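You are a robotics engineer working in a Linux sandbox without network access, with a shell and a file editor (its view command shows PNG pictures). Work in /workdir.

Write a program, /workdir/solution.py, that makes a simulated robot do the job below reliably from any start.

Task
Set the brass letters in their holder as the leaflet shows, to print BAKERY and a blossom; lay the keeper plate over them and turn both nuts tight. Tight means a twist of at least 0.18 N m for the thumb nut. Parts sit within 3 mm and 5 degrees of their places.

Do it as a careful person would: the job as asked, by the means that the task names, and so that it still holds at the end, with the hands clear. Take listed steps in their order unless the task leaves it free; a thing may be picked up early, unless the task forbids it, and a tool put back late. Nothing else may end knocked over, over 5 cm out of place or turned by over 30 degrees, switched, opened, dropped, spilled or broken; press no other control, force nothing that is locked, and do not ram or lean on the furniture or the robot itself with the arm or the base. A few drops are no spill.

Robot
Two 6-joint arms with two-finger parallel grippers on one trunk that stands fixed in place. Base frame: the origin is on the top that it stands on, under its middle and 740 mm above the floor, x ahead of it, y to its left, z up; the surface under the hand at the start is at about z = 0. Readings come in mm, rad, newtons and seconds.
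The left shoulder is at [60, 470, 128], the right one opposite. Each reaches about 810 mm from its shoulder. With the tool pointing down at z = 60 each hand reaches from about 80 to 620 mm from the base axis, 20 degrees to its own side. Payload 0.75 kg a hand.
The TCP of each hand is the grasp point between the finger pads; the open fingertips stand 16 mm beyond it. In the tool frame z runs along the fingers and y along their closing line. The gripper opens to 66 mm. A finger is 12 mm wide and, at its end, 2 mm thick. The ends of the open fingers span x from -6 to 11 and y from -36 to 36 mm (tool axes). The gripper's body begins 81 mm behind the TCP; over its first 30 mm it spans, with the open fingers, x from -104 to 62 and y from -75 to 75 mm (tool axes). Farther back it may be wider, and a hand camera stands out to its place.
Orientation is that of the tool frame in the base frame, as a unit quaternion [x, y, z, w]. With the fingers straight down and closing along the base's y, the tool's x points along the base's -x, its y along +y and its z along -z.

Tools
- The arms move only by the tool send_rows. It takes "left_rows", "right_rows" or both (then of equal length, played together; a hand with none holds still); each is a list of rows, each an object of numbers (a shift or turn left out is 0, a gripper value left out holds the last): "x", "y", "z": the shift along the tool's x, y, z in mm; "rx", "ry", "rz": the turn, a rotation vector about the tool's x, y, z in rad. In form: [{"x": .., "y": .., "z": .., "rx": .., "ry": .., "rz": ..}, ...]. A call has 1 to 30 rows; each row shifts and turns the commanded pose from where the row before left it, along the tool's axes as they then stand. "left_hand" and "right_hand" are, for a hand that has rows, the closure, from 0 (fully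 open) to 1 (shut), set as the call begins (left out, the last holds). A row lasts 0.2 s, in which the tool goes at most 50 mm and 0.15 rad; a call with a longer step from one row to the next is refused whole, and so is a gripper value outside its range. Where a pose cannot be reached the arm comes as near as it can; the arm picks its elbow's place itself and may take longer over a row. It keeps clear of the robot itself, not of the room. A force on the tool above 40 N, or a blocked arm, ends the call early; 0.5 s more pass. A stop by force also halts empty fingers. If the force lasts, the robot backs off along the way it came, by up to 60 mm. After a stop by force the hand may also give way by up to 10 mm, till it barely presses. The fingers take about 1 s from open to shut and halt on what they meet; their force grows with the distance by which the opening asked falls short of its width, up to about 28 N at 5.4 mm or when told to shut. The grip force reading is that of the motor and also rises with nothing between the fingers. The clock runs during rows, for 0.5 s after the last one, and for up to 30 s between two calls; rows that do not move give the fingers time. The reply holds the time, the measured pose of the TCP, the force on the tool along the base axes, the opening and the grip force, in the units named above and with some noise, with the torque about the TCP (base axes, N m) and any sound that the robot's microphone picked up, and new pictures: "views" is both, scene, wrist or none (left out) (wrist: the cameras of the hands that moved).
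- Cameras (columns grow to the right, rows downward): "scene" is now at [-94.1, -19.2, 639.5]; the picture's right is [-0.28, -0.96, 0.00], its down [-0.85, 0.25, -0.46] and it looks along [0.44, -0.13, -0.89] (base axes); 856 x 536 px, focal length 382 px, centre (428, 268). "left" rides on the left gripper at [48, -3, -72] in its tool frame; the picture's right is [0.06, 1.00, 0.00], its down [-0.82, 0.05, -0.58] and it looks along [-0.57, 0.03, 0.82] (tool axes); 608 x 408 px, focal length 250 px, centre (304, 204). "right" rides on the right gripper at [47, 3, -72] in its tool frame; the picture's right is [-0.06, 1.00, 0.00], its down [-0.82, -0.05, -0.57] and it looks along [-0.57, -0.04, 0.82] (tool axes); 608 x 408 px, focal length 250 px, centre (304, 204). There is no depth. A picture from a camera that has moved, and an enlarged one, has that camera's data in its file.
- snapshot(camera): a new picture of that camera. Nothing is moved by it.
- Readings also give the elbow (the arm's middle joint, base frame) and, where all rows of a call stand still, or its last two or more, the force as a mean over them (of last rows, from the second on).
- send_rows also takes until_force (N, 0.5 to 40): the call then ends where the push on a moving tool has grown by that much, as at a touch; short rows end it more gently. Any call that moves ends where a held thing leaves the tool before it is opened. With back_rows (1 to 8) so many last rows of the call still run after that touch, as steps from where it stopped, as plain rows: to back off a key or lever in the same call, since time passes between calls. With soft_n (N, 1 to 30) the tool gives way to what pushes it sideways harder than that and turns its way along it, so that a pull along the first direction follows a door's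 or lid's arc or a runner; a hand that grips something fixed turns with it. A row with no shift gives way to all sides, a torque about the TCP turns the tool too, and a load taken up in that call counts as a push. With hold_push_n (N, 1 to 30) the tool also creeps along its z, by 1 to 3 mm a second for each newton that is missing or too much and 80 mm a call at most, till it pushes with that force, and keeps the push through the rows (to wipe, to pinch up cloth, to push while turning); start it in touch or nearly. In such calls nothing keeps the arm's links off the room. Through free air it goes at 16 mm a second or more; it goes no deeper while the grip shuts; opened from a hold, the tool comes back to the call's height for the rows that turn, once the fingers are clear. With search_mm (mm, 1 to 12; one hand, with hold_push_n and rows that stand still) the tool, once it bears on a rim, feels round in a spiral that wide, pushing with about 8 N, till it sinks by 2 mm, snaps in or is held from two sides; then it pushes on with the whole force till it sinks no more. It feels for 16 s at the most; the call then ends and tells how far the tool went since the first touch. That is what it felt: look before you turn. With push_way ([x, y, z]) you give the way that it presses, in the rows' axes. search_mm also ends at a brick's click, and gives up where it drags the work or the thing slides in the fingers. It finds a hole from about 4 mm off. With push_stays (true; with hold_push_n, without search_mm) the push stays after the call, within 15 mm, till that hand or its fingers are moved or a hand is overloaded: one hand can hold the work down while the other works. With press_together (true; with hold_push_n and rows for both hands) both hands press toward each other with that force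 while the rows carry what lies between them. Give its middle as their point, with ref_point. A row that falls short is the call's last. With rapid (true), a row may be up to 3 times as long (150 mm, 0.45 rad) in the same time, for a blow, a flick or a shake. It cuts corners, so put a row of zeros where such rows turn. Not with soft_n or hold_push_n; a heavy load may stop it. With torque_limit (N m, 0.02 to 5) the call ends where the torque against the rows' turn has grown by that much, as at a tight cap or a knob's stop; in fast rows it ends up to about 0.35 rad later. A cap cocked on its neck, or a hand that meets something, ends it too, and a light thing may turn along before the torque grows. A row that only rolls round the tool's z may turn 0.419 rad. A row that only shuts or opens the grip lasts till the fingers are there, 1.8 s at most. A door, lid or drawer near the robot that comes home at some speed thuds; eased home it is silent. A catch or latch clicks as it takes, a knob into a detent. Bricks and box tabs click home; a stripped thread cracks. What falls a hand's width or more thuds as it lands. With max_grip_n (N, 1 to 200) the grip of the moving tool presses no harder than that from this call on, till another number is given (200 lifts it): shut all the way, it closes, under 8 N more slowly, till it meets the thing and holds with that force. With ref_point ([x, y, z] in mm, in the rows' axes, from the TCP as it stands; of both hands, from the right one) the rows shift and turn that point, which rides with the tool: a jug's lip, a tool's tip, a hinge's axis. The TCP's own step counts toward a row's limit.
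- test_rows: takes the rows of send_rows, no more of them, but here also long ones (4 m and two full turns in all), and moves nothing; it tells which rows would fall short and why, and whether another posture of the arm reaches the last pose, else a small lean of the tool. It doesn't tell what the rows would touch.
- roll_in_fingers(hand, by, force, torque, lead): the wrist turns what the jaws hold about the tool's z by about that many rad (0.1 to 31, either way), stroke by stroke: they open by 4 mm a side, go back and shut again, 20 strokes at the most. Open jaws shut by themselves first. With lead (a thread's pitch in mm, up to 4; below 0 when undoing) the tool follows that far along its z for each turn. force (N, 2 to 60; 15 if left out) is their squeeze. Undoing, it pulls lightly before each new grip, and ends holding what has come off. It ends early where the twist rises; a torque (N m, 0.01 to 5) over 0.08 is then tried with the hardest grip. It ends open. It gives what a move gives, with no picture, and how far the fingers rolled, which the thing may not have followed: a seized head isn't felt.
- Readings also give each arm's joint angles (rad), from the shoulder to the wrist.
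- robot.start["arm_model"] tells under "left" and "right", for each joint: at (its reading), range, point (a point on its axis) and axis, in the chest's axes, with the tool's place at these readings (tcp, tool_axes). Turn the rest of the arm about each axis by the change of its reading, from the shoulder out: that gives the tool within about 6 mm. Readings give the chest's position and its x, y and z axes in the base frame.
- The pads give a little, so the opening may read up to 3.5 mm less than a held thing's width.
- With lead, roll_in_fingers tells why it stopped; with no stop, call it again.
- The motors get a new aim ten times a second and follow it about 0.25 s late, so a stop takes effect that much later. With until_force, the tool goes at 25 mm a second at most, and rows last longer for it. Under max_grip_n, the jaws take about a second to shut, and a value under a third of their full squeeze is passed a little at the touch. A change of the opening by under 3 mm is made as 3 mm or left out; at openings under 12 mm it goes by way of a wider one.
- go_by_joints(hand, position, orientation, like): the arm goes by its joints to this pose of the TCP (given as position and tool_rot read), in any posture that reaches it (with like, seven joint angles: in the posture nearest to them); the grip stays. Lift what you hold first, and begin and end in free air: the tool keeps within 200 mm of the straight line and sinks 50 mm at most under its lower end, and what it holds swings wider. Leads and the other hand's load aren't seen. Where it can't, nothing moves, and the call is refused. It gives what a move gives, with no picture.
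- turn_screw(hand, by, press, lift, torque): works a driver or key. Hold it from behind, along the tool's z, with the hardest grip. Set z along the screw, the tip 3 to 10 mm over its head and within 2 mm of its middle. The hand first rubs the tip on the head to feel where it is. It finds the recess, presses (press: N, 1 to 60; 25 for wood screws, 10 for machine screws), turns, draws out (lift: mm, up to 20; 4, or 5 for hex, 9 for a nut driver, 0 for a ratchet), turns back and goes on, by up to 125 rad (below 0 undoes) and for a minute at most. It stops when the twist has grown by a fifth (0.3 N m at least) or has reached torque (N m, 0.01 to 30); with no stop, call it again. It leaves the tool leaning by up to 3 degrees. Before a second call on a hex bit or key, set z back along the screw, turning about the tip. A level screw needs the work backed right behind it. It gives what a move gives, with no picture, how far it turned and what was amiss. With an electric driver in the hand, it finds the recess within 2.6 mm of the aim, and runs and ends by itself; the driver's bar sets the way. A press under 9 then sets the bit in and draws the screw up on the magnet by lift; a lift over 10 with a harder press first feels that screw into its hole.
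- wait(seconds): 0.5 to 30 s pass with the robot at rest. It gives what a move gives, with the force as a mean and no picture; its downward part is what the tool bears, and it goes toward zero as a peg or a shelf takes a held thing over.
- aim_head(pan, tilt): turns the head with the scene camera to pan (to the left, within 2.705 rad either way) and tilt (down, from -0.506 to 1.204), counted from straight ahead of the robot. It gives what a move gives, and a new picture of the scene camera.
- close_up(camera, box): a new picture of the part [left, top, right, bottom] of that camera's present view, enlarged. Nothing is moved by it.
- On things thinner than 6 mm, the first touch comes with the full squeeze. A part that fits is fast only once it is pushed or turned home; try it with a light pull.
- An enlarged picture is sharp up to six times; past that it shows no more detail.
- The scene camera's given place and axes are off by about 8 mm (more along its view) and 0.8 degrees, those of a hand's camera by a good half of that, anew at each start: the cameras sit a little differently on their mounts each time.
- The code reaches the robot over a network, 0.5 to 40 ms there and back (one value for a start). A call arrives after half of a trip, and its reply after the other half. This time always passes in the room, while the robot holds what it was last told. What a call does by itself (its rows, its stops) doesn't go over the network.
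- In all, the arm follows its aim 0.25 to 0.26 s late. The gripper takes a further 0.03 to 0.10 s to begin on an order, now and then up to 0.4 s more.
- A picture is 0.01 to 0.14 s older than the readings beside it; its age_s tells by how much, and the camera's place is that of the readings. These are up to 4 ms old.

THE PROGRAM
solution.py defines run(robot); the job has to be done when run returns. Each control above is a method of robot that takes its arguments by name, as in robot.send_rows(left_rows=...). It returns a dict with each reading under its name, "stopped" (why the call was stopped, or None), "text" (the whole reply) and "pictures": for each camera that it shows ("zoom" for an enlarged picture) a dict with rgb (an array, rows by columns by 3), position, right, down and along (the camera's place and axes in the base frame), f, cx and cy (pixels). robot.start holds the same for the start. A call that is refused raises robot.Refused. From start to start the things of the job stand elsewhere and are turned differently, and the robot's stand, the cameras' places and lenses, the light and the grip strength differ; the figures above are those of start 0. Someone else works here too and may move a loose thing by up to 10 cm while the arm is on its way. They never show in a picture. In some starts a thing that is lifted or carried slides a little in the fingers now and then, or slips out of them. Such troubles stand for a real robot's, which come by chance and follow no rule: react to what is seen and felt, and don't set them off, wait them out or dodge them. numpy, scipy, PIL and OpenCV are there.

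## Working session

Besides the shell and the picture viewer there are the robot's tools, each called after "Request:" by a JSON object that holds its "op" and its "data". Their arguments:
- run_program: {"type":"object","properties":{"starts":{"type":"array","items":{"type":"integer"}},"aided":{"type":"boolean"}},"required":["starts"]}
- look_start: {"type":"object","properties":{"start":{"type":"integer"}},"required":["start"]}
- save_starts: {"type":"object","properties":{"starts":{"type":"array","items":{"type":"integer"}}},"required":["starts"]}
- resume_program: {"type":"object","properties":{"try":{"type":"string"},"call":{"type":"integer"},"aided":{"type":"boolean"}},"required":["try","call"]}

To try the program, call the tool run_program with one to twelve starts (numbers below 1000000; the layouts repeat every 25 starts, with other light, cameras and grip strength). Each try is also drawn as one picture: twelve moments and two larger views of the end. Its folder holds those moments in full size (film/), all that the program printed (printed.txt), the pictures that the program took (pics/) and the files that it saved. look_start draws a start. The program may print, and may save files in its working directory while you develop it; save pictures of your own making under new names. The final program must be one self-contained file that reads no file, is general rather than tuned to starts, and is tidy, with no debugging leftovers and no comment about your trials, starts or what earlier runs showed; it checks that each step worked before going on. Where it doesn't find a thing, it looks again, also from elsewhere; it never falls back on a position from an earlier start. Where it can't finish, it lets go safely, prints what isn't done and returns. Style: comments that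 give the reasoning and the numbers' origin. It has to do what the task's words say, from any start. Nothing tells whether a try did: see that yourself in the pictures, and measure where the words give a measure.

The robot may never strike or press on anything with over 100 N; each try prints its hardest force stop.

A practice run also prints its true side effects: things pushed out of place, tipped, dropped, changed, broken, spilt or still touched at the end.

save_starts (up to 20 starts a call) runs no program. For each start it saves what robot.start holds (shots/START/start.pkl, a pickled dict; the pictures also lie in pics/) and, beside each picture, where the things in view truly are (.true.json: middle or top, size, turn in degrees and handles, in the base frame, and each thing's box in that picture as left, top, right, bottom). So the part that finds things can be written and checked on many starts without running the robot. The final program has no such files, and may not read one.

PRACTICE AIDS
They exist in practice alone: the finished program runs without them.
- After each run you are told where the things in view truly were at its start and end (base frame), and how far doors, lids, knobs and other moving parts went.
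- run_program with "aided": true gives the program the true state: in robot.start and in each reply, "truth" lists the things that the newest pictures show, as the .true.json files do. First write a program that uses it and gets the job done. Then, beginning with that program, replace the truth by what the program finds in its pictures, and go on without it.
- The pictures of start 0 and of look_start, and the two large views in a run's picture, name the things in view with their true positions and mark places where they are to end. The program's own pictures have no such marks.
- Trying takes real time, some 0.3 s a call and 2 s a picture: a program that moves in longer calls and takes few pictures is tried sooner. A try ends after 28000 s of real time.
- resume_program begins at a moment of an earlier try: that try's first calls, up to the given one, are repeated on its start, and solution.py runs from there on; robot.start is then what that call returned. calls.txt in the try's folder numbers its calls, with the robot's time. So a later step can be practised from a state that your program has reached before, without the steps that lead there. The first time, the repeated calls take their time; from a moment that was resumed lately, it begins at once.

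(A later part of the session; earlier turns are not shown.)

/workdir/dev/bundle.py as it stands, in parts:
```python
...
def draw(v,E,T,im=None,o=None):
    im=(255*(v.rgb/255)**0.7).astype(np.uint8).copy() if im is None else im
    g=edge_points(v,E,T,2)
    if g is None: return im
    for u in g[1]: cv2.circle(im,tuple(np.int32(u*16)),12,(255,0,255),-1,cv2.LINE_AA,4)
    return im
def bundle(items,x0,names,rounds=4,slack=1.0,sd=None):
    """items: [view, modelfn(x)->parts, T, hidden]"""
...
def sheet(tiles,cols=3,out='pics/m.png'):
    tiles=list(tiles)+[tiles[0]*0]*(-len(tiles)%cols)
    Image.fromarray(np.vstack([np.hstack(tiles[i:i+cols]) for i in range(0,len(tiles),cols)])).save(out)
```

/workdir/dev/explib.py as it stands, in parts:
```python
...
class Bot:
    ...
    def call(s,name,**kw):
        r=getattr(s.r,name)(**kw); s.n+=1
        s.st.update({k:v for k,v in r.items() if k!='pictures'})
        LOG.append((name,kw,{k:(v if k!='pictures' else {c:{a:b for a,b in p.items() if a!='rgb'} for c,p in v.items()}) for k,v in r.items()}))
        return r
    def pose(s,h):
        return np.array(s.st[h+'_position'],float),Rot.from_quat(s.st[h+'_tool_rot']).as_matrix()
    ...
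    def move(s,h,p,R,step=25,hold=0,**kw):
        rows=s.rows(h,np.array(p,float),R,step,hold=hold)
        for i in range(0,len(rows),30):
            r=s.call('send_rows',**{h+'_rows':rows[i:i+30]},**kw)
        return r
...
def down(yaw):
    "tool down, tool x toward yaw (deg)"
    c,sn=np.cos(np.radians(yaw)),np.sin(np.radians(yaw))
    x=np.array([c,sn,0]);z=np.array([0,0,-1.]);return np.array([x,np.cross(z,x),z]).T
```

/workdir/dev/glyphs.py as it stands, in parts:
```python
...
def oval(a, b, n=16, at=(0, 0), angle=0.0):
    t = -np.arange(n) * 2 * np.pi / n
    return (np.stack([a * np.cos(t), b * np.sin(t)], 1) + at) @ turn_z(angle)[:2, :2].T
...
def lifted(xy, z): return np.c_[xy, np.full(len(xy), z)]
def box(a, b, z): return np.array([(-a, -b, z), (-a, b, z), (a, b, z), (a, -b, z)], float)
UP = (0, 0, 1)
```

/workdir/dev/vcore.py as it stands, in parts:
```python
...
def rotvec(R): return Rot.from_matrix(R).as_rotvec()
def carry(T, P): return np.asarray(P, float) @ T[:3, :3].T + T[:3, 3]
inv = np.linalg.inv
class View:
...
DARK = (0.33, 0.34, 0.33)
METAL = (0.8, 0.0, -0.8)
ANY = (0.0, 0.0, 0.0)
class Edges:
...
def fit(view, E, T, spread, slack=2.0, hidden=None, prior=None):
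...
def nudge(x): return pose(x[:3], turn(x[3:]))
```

View /workdir/pics/m.png

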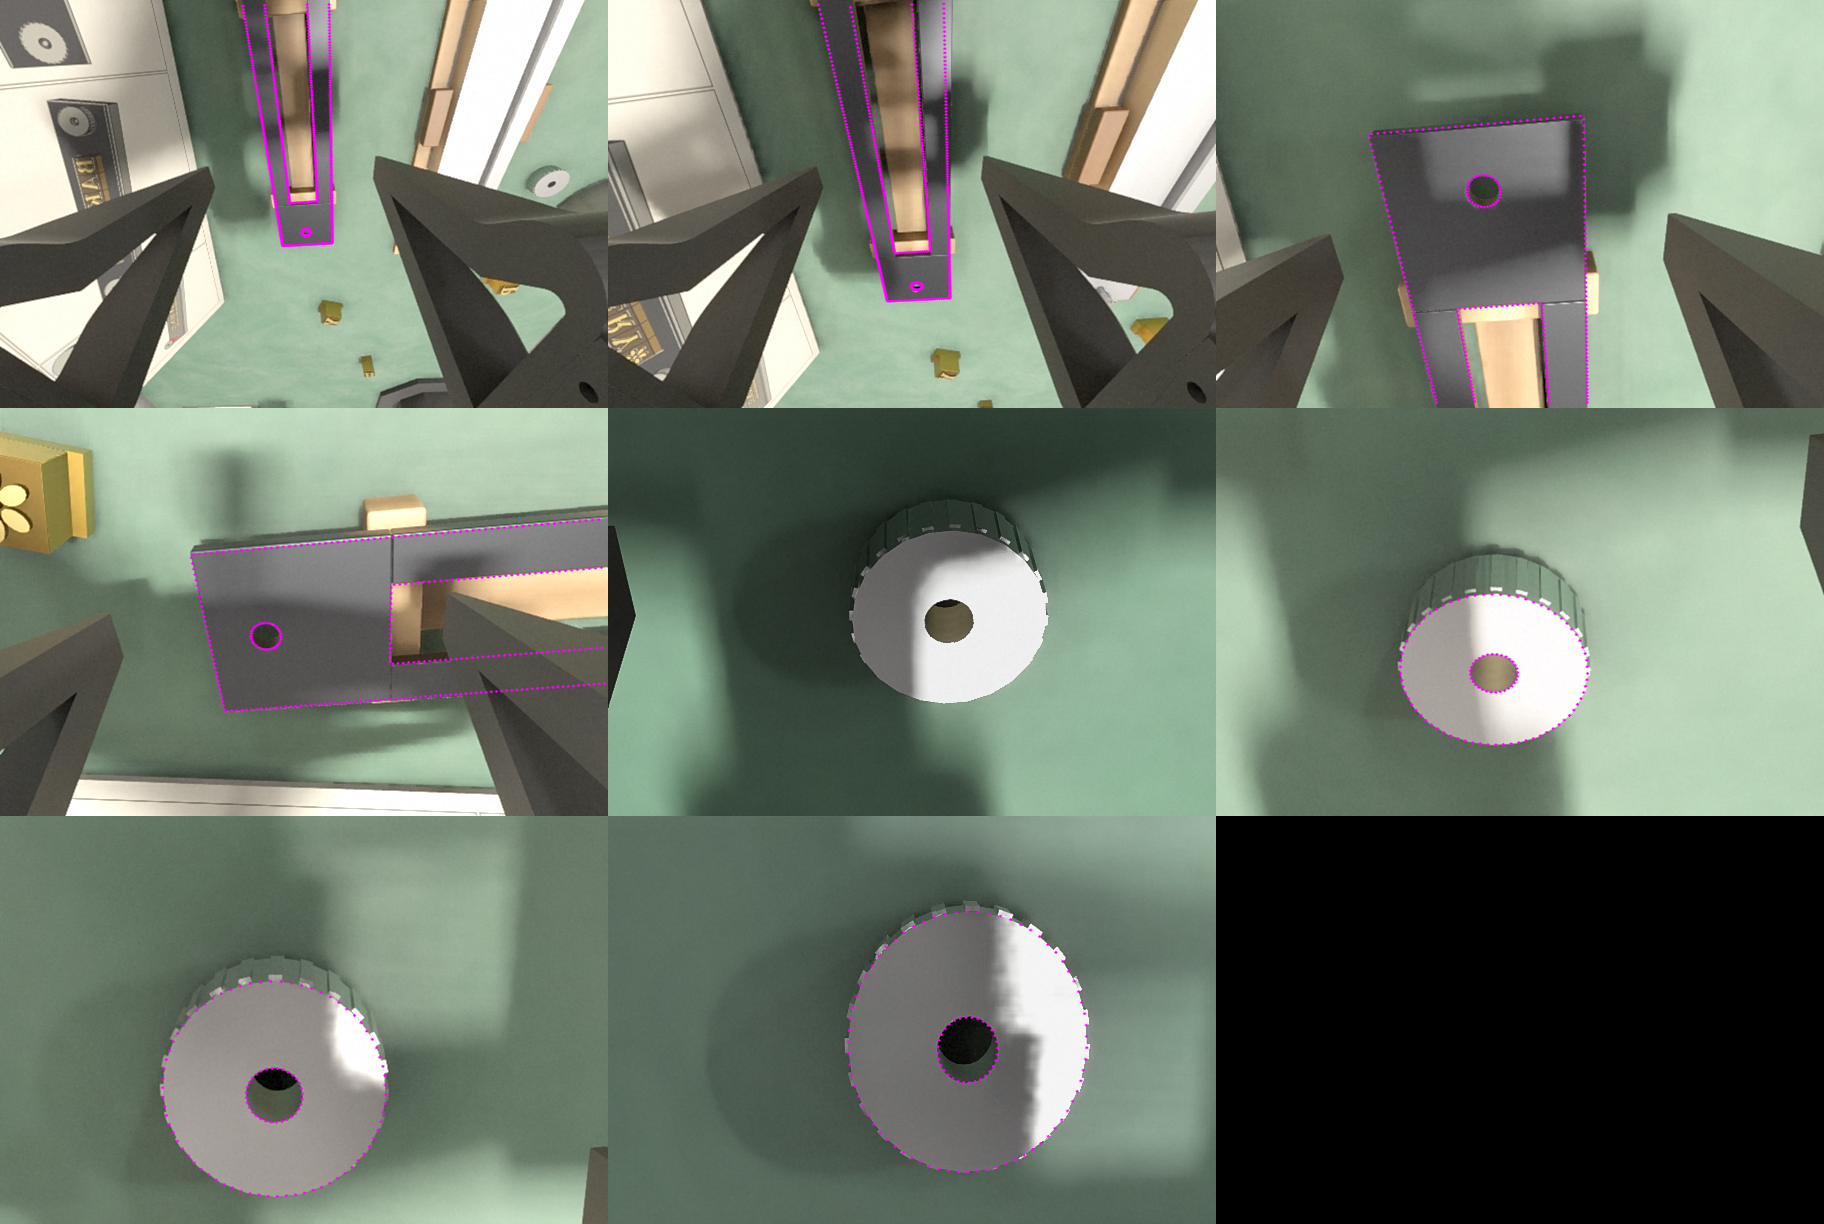

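```bash
cd /workdir; cat > dev/kin.py <<'E'
def turn(v): return Rot.from_rotvec(np.array(v, float)).as_matrix()
def turn_z(a): return turn([0, 0, a])
def turn_y(a): return turn([0, a, 0])
SH={'left':np.array([60,470,128.2]),'right':np.array([60,-470,128.2])}
def fk(h,q):
    A=turn_z(q[0]); F=A@turn_y(q[1]+q[2]); R=F@turn_z(q[3])@turn_y(q[4])@turn_z(q[5])
    return SH[h]+A@turn_y(q[1])@[60,0,300]+300*F[:,2]+199.7*R[:,2],R
def ik(h,p,R):
    w=p-199.7*R[:,2]-SH[h]; d=np.linalg.norm(w); a=np.arctan2(np.hypot(*w[:2]),w[2]); L=np.hypot(60,300)
    up=a-np.arccos((L*L+d*d-9e4)/(2*L*d))-np.arctan2(60,300); fo=a+np.arccos((9e4+d*d-L*L)/(600*d)); q1=np.arctan2(w[1],w[0])
    M=(turn_z(q1)@turn_y(fo)).T@R
    return np.array([q1,up,fo-up,np.arctan2(M[1,2],M[0,2]),np.arccos(M[2,2]),np.arctan2(M[2,1],-M[2,0])])
E
cat > dev/e5.py <<'E'
def run(robot):
    b=Bot(robot); h='right'; pics={}
    T={t['name']:t for t in robot.start['truth']}
    def zoom(name,box):
        r=b.call('close_up',camera=h,box=box); p=pics[name]=r['pictures']['zoom']; p['tool']=b.pose(h); p['w']=b.st[h+'_gripper_width']; p['q']=b.st[h+'_joint angles']
    def qq(): return np.delete(b.st[h+'_joint angles'],2)
    cmd=list(b.pose(h))
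    def goto(ps,hold=1,**kw):
        rows=[]
        for p,R in ps:
            rv=Rot.from_matrix(cmd[1].T@R).as_rotvec(); n=int(max(1,np.ceil(np.linalg.norm(p-cmd[0])/25),np.ceil(np.linalg.norm(rv)/0.14))); d=(p-cmd[0])/n
            for i in range(n):
                rows.append(dict(zip(('x','y','z','rx','ry','rz'),map(float,[*(cmd[1].T@d),*(rv/n)])))); cmd[0]=cmd[0]+d; cmd[1]=cmd[1]@turn(rv/n)
        rows+=[{'x':0.}]*hold
        for i in range(0,len(rows),30): r=b.call('send_rows',**{h+'_rows':rows[i:i+30]},**kw)
        return r
    b.move('left',[300,470,220],down(180))
    goto([(np.array([300,-400,200.]),down(-120))])
    for k,cl in enumerate((0,0.7,0.5)):
        goto([],6,right_hand=cl); zoom(f'fing{k}',[159,78,449,272])
    goto([],6,right_hand=0.3)
    H=np.array(T['type holder']['centre'],float)
    p=np.array([H[0],H[1]+45,70.]); R=down(-90)
    goto([(p+[0,0,40],R),(p,R)]); q0=ik(h,p,R); print('q0',q0,qq()-q0)
    np.set_printoptions(precision=1)
    t0=time.time()
    for j in range(6):
        e=np.eye(6)[j]; out=[]
        for s in (1,-1):
            goto([fk(h,q0+s*e*a) for a in (0.03,0.06,0.06,0.04,0.02,0.01,0)]); out.append((qq()-q0)*1000); zoom(f'j{j}{s}',[104,0,504,268])
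        print(j,out[0],out[1])
    # all joints together
    rng=np.random.default_rng(1)
    for amp in (0.03,0.05):
      out=[]
      for k in range(6):
        pp=p+rng.uniform(-2,2,3); RR=turn(rng.uniform(-.02,.02,3))@R; q=ik(h,pp,RR); dq=ik(h,pp+[0,0,amp*600],RR)-q; dq[[0,3,5]]=np.array([0.6,1.5,1.5])*amp
        goto([fk(h,q+dq*a) for a in (0.5,1,1,0.6,0.3,0.1,0)]); out.append(np.r_[(qq()-q)*1000,b.pose(h)[0]-pp])
      print(dq*1000,np.mean(out,0),np.std(out,0))
    for k in range(6):
        pp=pp-[0,0,3]; goto([(pp,RR)]); print('down',(qq()-ik(h,pp,RR))*1000,b.pose(h)[0]-pp)
    goto([],10); print('creep',(qq()-ik(h,pp,RR))*1000,b.pose(h)[0]-pp)
    p=np.array([H[0],H[1]-60,80.])
    for k,yaw in enumerate((-90,-135,-180,-225,-45,0)):
        goto([(p,down(-90))]*(k==4)+[(p,down(yaw))],3); r=b.call('snapshot',camera=h); x=pics[f'roll{k}']=r['pictures'][h]; x['tool']=b.pose(h); x['w']=b.st[h+'_gripper_width']; x['q']=b.st[h+'_joint angles']
    # touch the holder's top with the fingertips
    p=np.array([H[0],H[1]+20,60.]); goto([(p,down(-90))],4,right_hand=0.42)
    for z in range(50,20,-3):
        goto([(np.array([p[0],p[1],z]),down(-90))],2); print(z,b.pose(h)[0],np.array(b.st['right_ft_force']))
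        if z==26: zoom('touch',[104,0,504,268])
    goto([(p+[0,0,60],down(-90))]); print(b.st['t'])
    pickle.dump(pics,open('pics.pkl','wb'))
E
cat dev/explib.py dev/kin.py dev/e5.py > solution.py
```

```text
(no output)
```

Request:
{"op": "run_program", "data": {"starts": [10], "aided": true}}

```text
start 10: the program ran to its end; ended at 112 s after 78 calls; force stops 0; side effects: none; picture: runs/009_start10/film.png
truly, at the start (base frame, mm): letter b block middle [202.0, 290.0, 12.0], turned 10.0 degrees; letter a block middle [36.0, -158.0, 12.0], turned 11.0 degrees; letter k block middle [83.0, 206.0, 12.0], turned -45.0 degrees; letter e block middle [99.0, 160.0, 12.0], turned -87.0 degrees; letter r block middle [193.0, -299.0, 12.0], turned 141.0 degrees; letter y block middle [265.0, 132.0, 12.0], turned -110.0 degrees; blossom block middle [258.0, -272.0, 12.0], turned -14.0 degrees; keeper plate middle [293.0, -114.0, 17.0], turned -89.0 degrees; thumb nut middle [79.0, -49.0, 5.0], turned 31.0 degrees; thumb nut middle [18.0, -301.0, 5.0], turned -155.0 degrees; leaflet middle [473.0, -109.0, 133.0], turned -96.0 degrees; keeper rest middle [293.0, -114.0, 7.0], turned -89.0 degrees; type holder middle [160.0, -110.0, 20.0], turned -90.0 degrees; letter p block middle [70.0, 80.0, 12.0], turned -86.0 degrees; gold foil reel middle [560.0, -440.0, 50.0], turned 90.0 degrees; letter f block middle [80.0, -380.0, 12.0], turned -85.0 degrees
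truly, at the end (base frame, mm): letter b block middle [202.0, 290.0, 12.0], turned 10.0 degrees; letter a block middle [36.0, -158.0, 12.0], turned 11.0 degrees; letter k block middle [83.0, 206.0, 12.0], turned -45.0 degrees; letter e block middle [99.0, 160.0, 12.0], turned -87.0 degrees; letter r block middle [193.0, -299.0, 12.0], turned 141.0 degrees; letter y block middle [265.0, 132.0, 12.0], turned -110.0 degrees; blossom block middle [258.0, -272.0, 12.0], turned -14.0 degrees; keeper plate middle [293.0, -114.0, 17.0], turned -89.0 degrees; thumb nut middle [79.0, -49.0, 5.0], turned 31.0 degrees; thumb nut middle [18.0, -301.0, 5.0], turned -155.0 degrees; type holder middle [159.0, -111.0, 20.0], turned -90.0 degrees; keeper rest middle [293.0, -114.0, 7.0], turned -89.0 degrees; letter p block middle [70.0, 80.0, 12.0], turned -86.0 degrees; cake slice blank right side middle [217.0, 643.0, 1.0], turned to -0.0 degrees (shut 90.0, open 0.0); leaflet middle [473.0, -109.0, 133.0], turned -96.0 degrees; letter f block middle [80.0, -380.0, 12.0], turned -85.0 degrees
truly, parts that move: cake slice blank right side turns from 90 (shut) to 0 (open) degrees: -0 at the start, -0 to -0 on the way, -0 at the end
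q0 [ 1.33  0.3   1.71  0.    1.13 -0.24] [-0.   -0.   -0.02 -0.01  0.01  0.  ]
0 [  4.3   1.3  -8.2 -12.    1.4   3.1] [ -7.7   1.3  -8.2 -12.    6.4   3.1]
1 [ -3.7  20.3  -4.2 -14.    4.4   6.1] [ -2.7  -1.7  -4.2 -19.    4.4  10.1]
2 [ -2.7   1.3   0.8 -17.    6.4  10.1] [ -2.7   1.3 -13.2 -17.    6.4  10.1]
3 [ -2.7   3.3  -6.2 -12.    1.4   6.1] [ -0.7   3.3  -6.2 -17.    2.4   6.1]
4 [ -0.7   3.3  -4.2 -16.    1.4   8.1] [ -0.7   3.3  -4.2 -14.   -5.6   8.1]
5 [ -0.7   3.3  -4.2 -14.   -2.6  10.1] [ -0.7   3.3  -2.2 -14.    2.4  -3.9]
[ 18.  -23.8 -29.7  45.   53.5  45. ] [  5.    0.3 -10.9 -11.8   5.3  10.2   0.4   2.2   3. ] [1.6 2.4 3.  1.7 2.8 3.1 0.4 0.5 0.4]
[ 30.  -38.  -51.7  75.   89.7  75. ] [  5.1   0.7 -10.1 -13.7   1.7  10.9   0.8   2.6   2.4] [1.8 2.  2.2 2.4 2.7 1.8 0.5 0.5 0.4]
down [  2.9  -1.5  -8.1 -10.6  -0.7   7.3] [1.3 2.  2.4]
down [  2.9  -0.8  -8.6 -10.5  -0.9   7.2] [1.4 2.3 2.8]
down [  2.9  -1.2 -10.  -12.5  -1.    7.1] [1.7 2.7 3.2]
down [  2.9   1.3 -10.4 -12.4   0.7   7. ] [1.5 2.9 2.7]
down [  2.9  -0.2  -7.6 -12.4  -2.5   6.9] [1.4 2.2 1.8]
down [  2.9  -0.9  -8.7 -12.3  -0.8   6.8] [1.8 2.2 2.9]
creep [  2.9  -0.9  -6.7 -12.3  -0.8   6.8] [1.6 1.6 2.2]
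50 [165.4 -90.7  51.6] [-0.1 -0.7  1.4]
47 [165.6 -89.9  49. ] [-0.1 -0.6  1.5]
44 [165.3 -89.7  47.3] [0.  0.6 1.6]
41 [165.5 -89.1  43.9] [1.3 0.9 3.1]
38 [165.4 -89.   41.2] [0.6 1.2 1.4]
35 [165.3 -89.2  37.6] [0.8 0.2 2.7]
32 [165.3 -89.2  37.5] [ 0.1 -2.3  8.5]
29 [165.4 -89.1  37.4] [-0.1 -2.6 17. ]
26 [167.1 -87.3  31.6] [ 3.  -1.2  7.7]
23 [167.5 -86.8  30.7] [ 1.2 -0.4 13.7]
112.3
```

```bash
cd /workdir; cat > dev/geo12.py <<'E'
exec(open('dev/bundle.py').read())
p=pickle.load(open('runs/009_start10/pics.pkl','rb'))
def dark(v):
    m=(cv2.GaussianBlur(v.rgb,(0,0),1).max(2)<75)&(np.ptp(v.rgb.astype(int),axis=2)<14)
    return cv2.dilate(cv2.morphologyEx(m.astype(np.uint8),cv2.MORPH_OPEN,np.ones((5,5))),np.ones((7,7)))
def parts(x):
    A,B,a,b,ch,dep,S,h,rt=x
    out=[(box(A,B,0),METAL,True,1.5,UP),(box(a,b,0),ANY,True,1,UP)]
    for z,f in ((-ch,0.5),(-dep,0)):
        q=box(a-ch,b-ch,z)
        for k,n in enumerate(((1,0),(0,-1),(-1,0),(0,1))):
            out.append(([q[k],q[(k+1)%4]],ANY,False,1,(n[0],n[1],f)))
    for s in (1,-1): out.append((lifted(oval(rt,rt)+(s*S,0),h),ANY,True,0.5,UP))
    return out
x0=[117.4,26.3,69.3,15.55,1,7.3,102.2,13.1,2.05]; E0=Edges(parts(x0)[:2]); E=Edges(parts(x0))
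T0=pose((160,-110,21),turn_z(-np.pi/2)); t=[]; C=[]
for k in p:
    if k[0]=='f': continue
    v=View(p[k]); hid=dark(v); best=None
    for dx in (-8,-4,0,4,8):
        for dy in (-5,0,5):
            r=fit(v,E0,T0@pose((dx,dy,0)),[10,10,10,.05,.05,.05],2,hid,prior=T0)
            r=fit(v,E,r[0],[10,10,10,.05,.05,.05],.5,hid,prior=T0)
            if best is None or r[1]>best[1]: best=r
    T=best[0]; Tt=pose(*p[k]['tool']); tip=carry(inv(T),carry(Tt,[0,0,16])); 
    print(k,round(best[1],2),carry(T0,tip)-carry(Tt,[0,0,16]),np.degrees(rotvec(T[:3,:3]@T0[:3,:3].T)),np.sqrt(np.diag(best[2]['cov']))[:3],(inv(Tt)@v.T)[:3,3])
    t.append(draw(v,E,T))
    if k[0]=='r': C.append((inv(T)@v.T,Tt,inv(Tt)@v.T))
pickle.dump(C,open('dev/roll.pkl','wb'))
sheet(t[:1]+t[-7:]+[p['fing1']['rgb']])
E
python3 dev/geo12.py
```

```text
j01 0.89 [ 5.55 -3.3   5.53] [ 0.69 -0.94 -0.9 ] [0.37 0.05 0.24] [ 46.58   2.66 -71.14]
j0-1 0.91 [ 5.44 -3.2   5.81] [ 0.67 -0.89 -0.9 ] [0.34 0.04 0.24] [ 46.82   2.83 -71.27]
j11 0.89 [ 5.41 -3.3   5.68] [ 0.67 -0.88 -0.89] [0.31 0.04 0.2 ] [ 47.14   2.83 -71.01]
j1-1 0.88 [ 5.51 -3.11  5.84] [ 0.7  -0.81 -0.88] [0.32 0.04 0.24] [ 47.01   2.66 -71.  ]
j21 0.9 [ 5.26 -3.33  5.85] [ 0.67 -0.95 -0.88] [0.31 0.04 0.22] [ 46.93   2.63 -71.05]
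j2-1 0.92 [ 5.33 -3.57  5.78] [ 0.7  -0.94 -0.91] [0.28 0.05 0.24] [ 46.71   2.66 -71.12]
j31 0.87 [ 5.22 -3.26  5.69] [ 0.7  -0.94 -0.91] [0.38 0.05 0.24] [ 46.91   2.36 -70.93]
j3-1 0.9 [ 5.36 -3.42  5.55] [ 0.67 -0.96 -0.9 ] [0.24 0.04 0.23] [ 47.01   2.73 -71.19]
j41 0.89 [ 5.33 -3.25  5.51] [ 0.74 -0.9  -0.9 ] [0.39 0.05 0.24] [ 47.11   2.86 -71.12]
j4-1 0.87 [ 5.23 -3.35  5.54] [ 0.72 -0.9  -0.9 ] [0.38 0.05 0.24] [ 46.72   2.33 -71.11]
j51 0.87 [ 5.46 -3.57  5.62] [ 0.67 -0.89 -0.89] [0.39 0.05 0.24] [ 46.72   2.83 -71.04]
j5-1 0.86 [ 5.36 -3.38  5.73] [ 0.65 -0.91 -0.9 ] [0.36 0.05 0.23] [ 46.79   2.56 -70.87]
roll0 0.8 [ 5.05 -1.91  5.55] [ 0.87 -1.17 -0.74] [0.11 0.05 0.2 ] [ 47.2    2.79 -71.15]
roll1 0.87 [ 4.14 -5.88  5.53] [ 0.14 -1.39 -0.81] [0.08 0.1  0.3 ] [ 46.95   3.11 -70.81]
roll2 0.9 [-0.06 -7.5   4.87] [ 0.32 -0.13 -0.75] [0.13 0.05 0.14] [ 47.24   3.32 -71.1 ]
roll3 0.85 [-2.68 -6.8   5.68] [-0.15 -1.16 -0.79] [0.25 0.14 0.65] [ 47.98   3.39 -70.98]
roll4 0.83 [2.66 0.98 5.75] [ 0.57 -0.35 -0.81] [0.13 0.12 0.32] [ 47.29   2.19 -71.01]
roll5 0.85 [-0.38  1.37  4.63] [ 0.36 -0.88 -0.78] [0.25 0.1  0.28] [ 47.67   2.29 -71.12]
touch 0.88 [ 5.66 -1.47  5.91] [ 0.46 -0.53 -0.71] [0.84 0.04 0.13] [ 46.91   2.67 -71.11]
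```

View /workdir/pics/m.png

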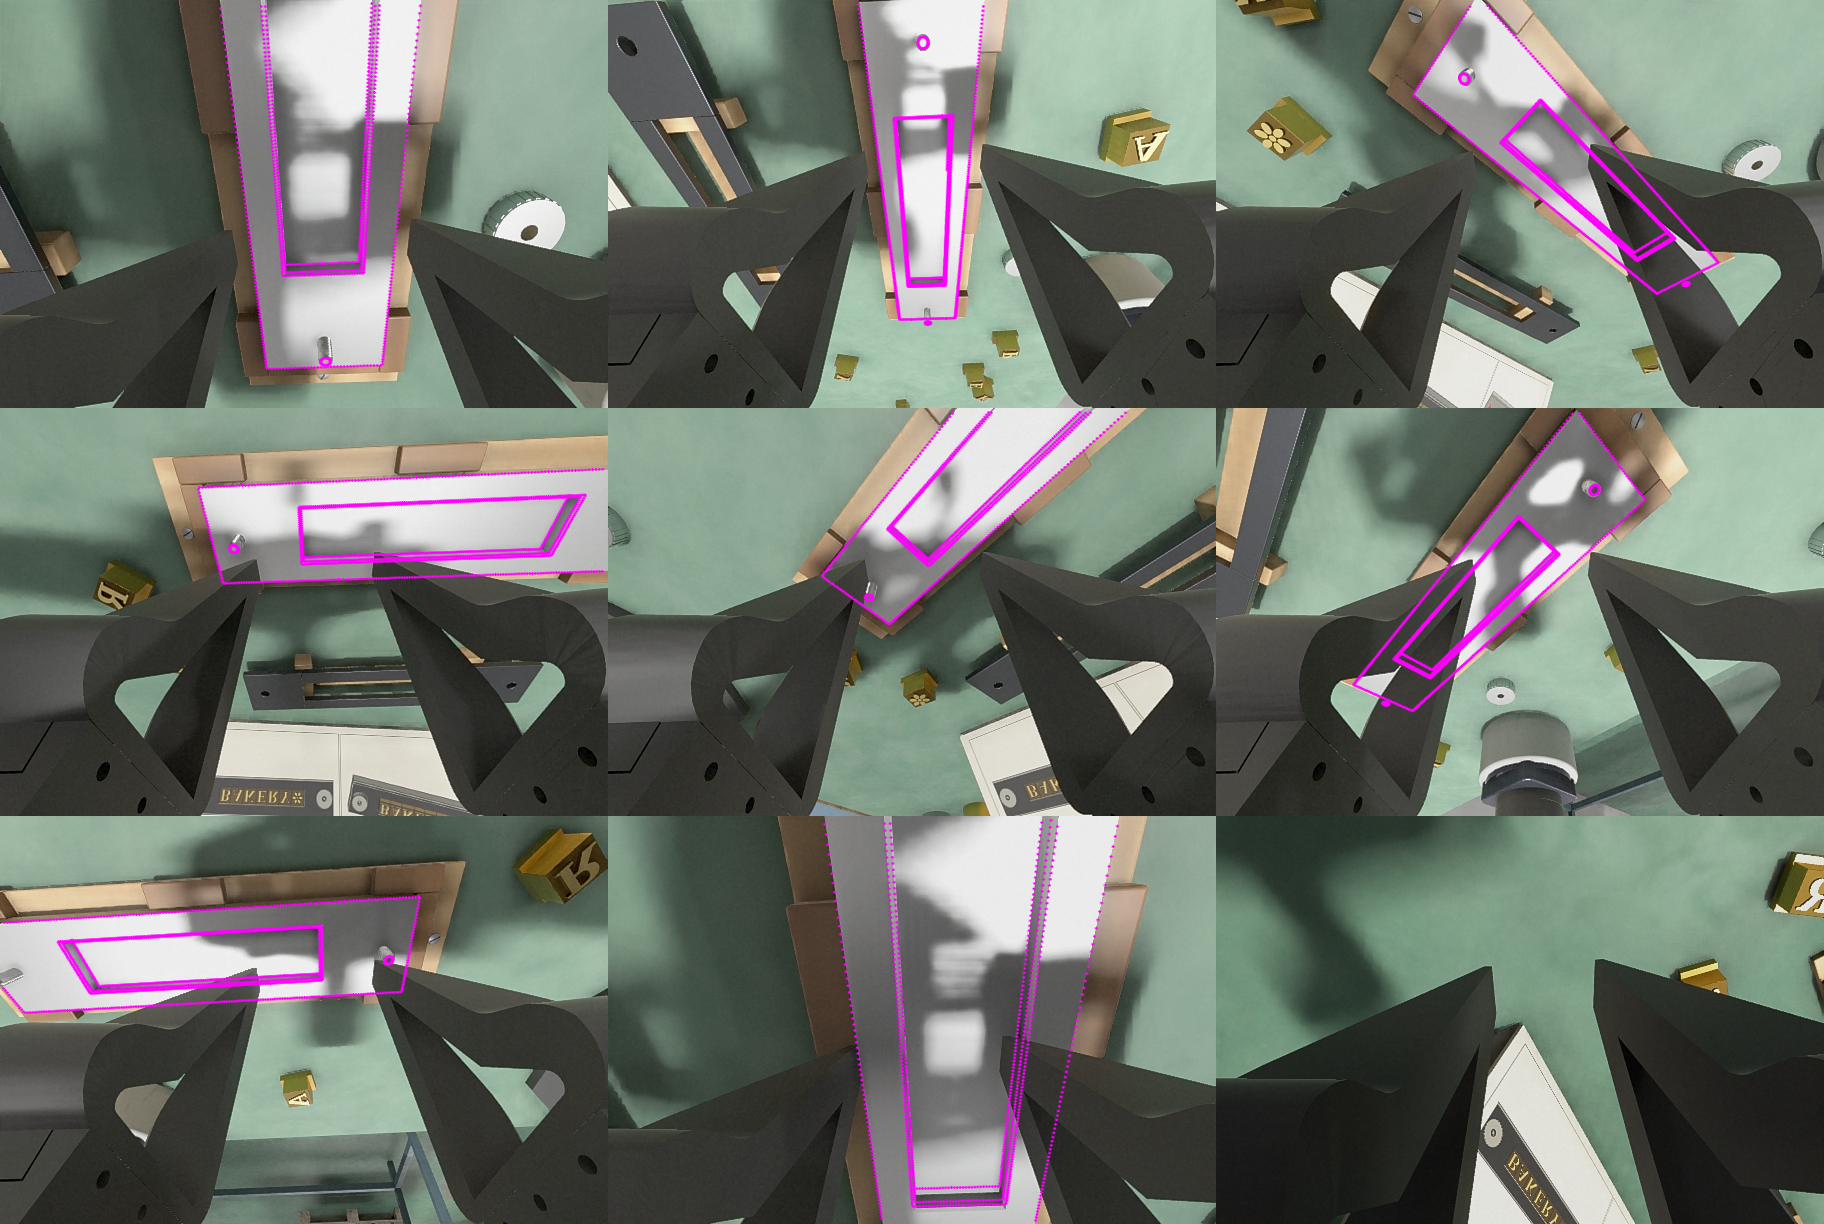

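```bash
cd /workdir; cat > dev/geo13.py <<'E'
exec(open('dev/bundle.py').read())
from scipy.optimize import least_squares
p=pickle.load(open('runs/009_start10/pics.pkl','rb'))
print({k:v for k,v in p['fing0'].items() if k!='rgb'})
C=pickle.load(open('dev/roll.pkl','rb'))
M0=np.mean([c[2] for c in C],0); u,_,vt=np.linalg.svd(M0[:3,:3]); M0[:3,:3]=u@vt
def res(x):
    r=[]
    for Tc,Tt,M in C:
        D=inv(nudge(x[:6])@pose((160,-110,21),turn_z(-np.pi/2))@Tc)@Tt@nudge(np.r_[x[6:8],0,x[8:10],0])@M0
        r+=list(carry(D,carry(inv(M0),[0,0,16]))-carry(inv(M0),[0,0,16]))+list(rotvec(D[:3,:3])*50)
    return np.array(r)
s=least_squares(res,np.zeros(10)); print(s.x[6:8],np.degrees(s.x[8:]),np.std(s.fun)); A=inv(nudge(np.r_[s.x[6:8],0,s.x[8:10],0])); print('axis at tip',carry(A,[0,0,22]))
F=np.array([(13.2,48,-9.5),(8.9,33.4,16.3),(-0.2,32.6,14.3),(-11.2,36,-8)])
def edges(w):
    a=F+[0,(w-66)/2,0]; b=a*[1,-1,1]; z=(0,0,0)
    return Edges([(a[k:k+2][::-1],DARK,False,(1,.4,1)[k],z) for k in range(3)]+[(b[k:k+2],DARK,False,(1,.4,1)[k],z) for k in range(3)])
t=[]
for k in ('fing0','fing1','fing2'):
    v=View(p[k]); v.T=M0.copy(); E=edges(p[k]['w']); best=None
    for dx in (-4,0,4):
      for dy in (-4,0,4):
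        r=fit(v,E,pose((dx,dy,0)),[4,4,5,.007,.007,.007],1.5,prior=np.eye(4))
        if best is None or r[1]>best[1]: best=r
    print(k,p[k]['w'],best[1],carry(best[0],[0,0,16]),np.degrees(rotvec(best[0][:3,:3]))); t.append(draw(v,E,best[0]))
sheet(t)
E
python3 dev/geo13.py
```

```text
{'position': array([ 275.1, -437.9,  270.4]), 'right': array([-0.83,  0.55,  0.  ]), 'down': array([0.45, 0.68, 0.58]), 'along': array([ 0.32,  0.49, -0.81]), 'f': 523.0, 'cx': 304.0, 'cy': 264.8, 'age_s': 0.035, 'tool': (array([ 301.4, -398.1,  199.6]), array([[-0.5 , -0.87,  0.  ],
       [-0.87,  0.5 ,  0.01],
       [-0.01,  0.  , -1.  ]])), 'w': 65.9, 'q': [0.283, -0.351, 0.0, 2.025, 0.007, 1.464, -0.764]}
[-0.41 -4.76] [-0.17  0.23] 0.29976243645468337
axis at tip [ 0.32  4.7  22.02]
fing0 65.9 0.952054794520548 [-0.22  4.87 22.78] [ 0.05 -0.2  -0.11]
fing1 19.5 0.8525641025641025 [-0.57  4.92 23.76] [ 0.07  0.36 -0.25]
fing2 32.5 0.9230769230769231 [-0.34  4.88 23.16] [ 0.02  0.18 -0.21]
```

View /workdir/pics/m.png

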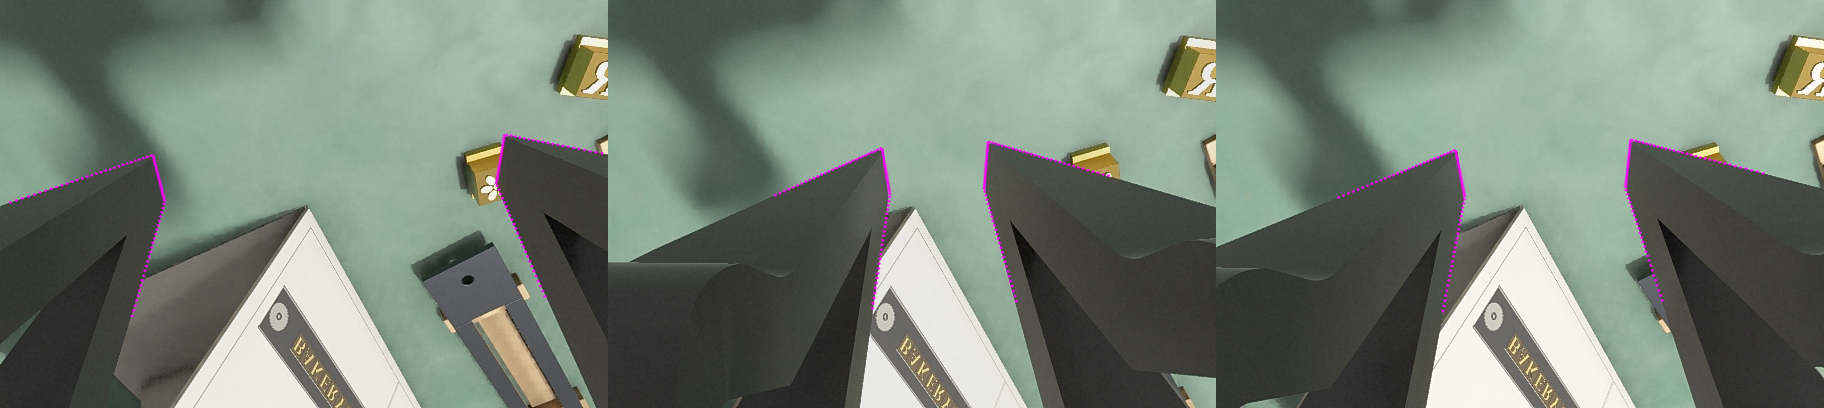

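```bash
cd /workdir
mkdir -p src; cat > dev/e6.py <<'E'
def proj(c,P):
    d=np.array(P)-c['position']; return np.array([c['cx']+c['f']*d@c['right']/(d@c['along']),c['cy']+c['f']*d@c['down']/(d@c['along'])])
def run(robot):
    b=Bot(robot); pics={}
    for h,s in (('left',1),('right',-1)):
        p,R=b.pose(h); b.move(h,[260,470*s,220],down(180),step=45)
    r=b.call('aim_head',pan=-0.05,tilt=1.2); c=pics['full']=r['pictures']['scene']; T=pics['truth']=r['truth']
    for i,t in enumerate(T):
        if 'block' in t['name'] or 'nut' in t['name'] or t['name'] in ('type holder','keeper plate'):
            u,v=proj(c,t['centre']); k=6 if t['size'][0]<100 else 3.5; w,hh=856/k,536/k
            u=np.clip(u,w/2,856-w/2); v=np.clip(v,hh/2,536-hh/2)
            pics[i]=b.call('close_up',camera='scene',box=[u-w/2,v-hh/2,u+w/2,v+hh/2])['pictures']['zoom']
    for h in ('left','right'):
        p=pics[h]=b.call('close_up',camera=h,box=[159,78,449,272])['pictures']['zoom']; p['tool']=b.pose(h); p['w']=b.st[h+'_gripper_width']
    pickle.dump(pics,open('pics.pkl','wb'))
E
cat dev/explib.py dev/e6.py > solution.py
```

```text
(no output)
```

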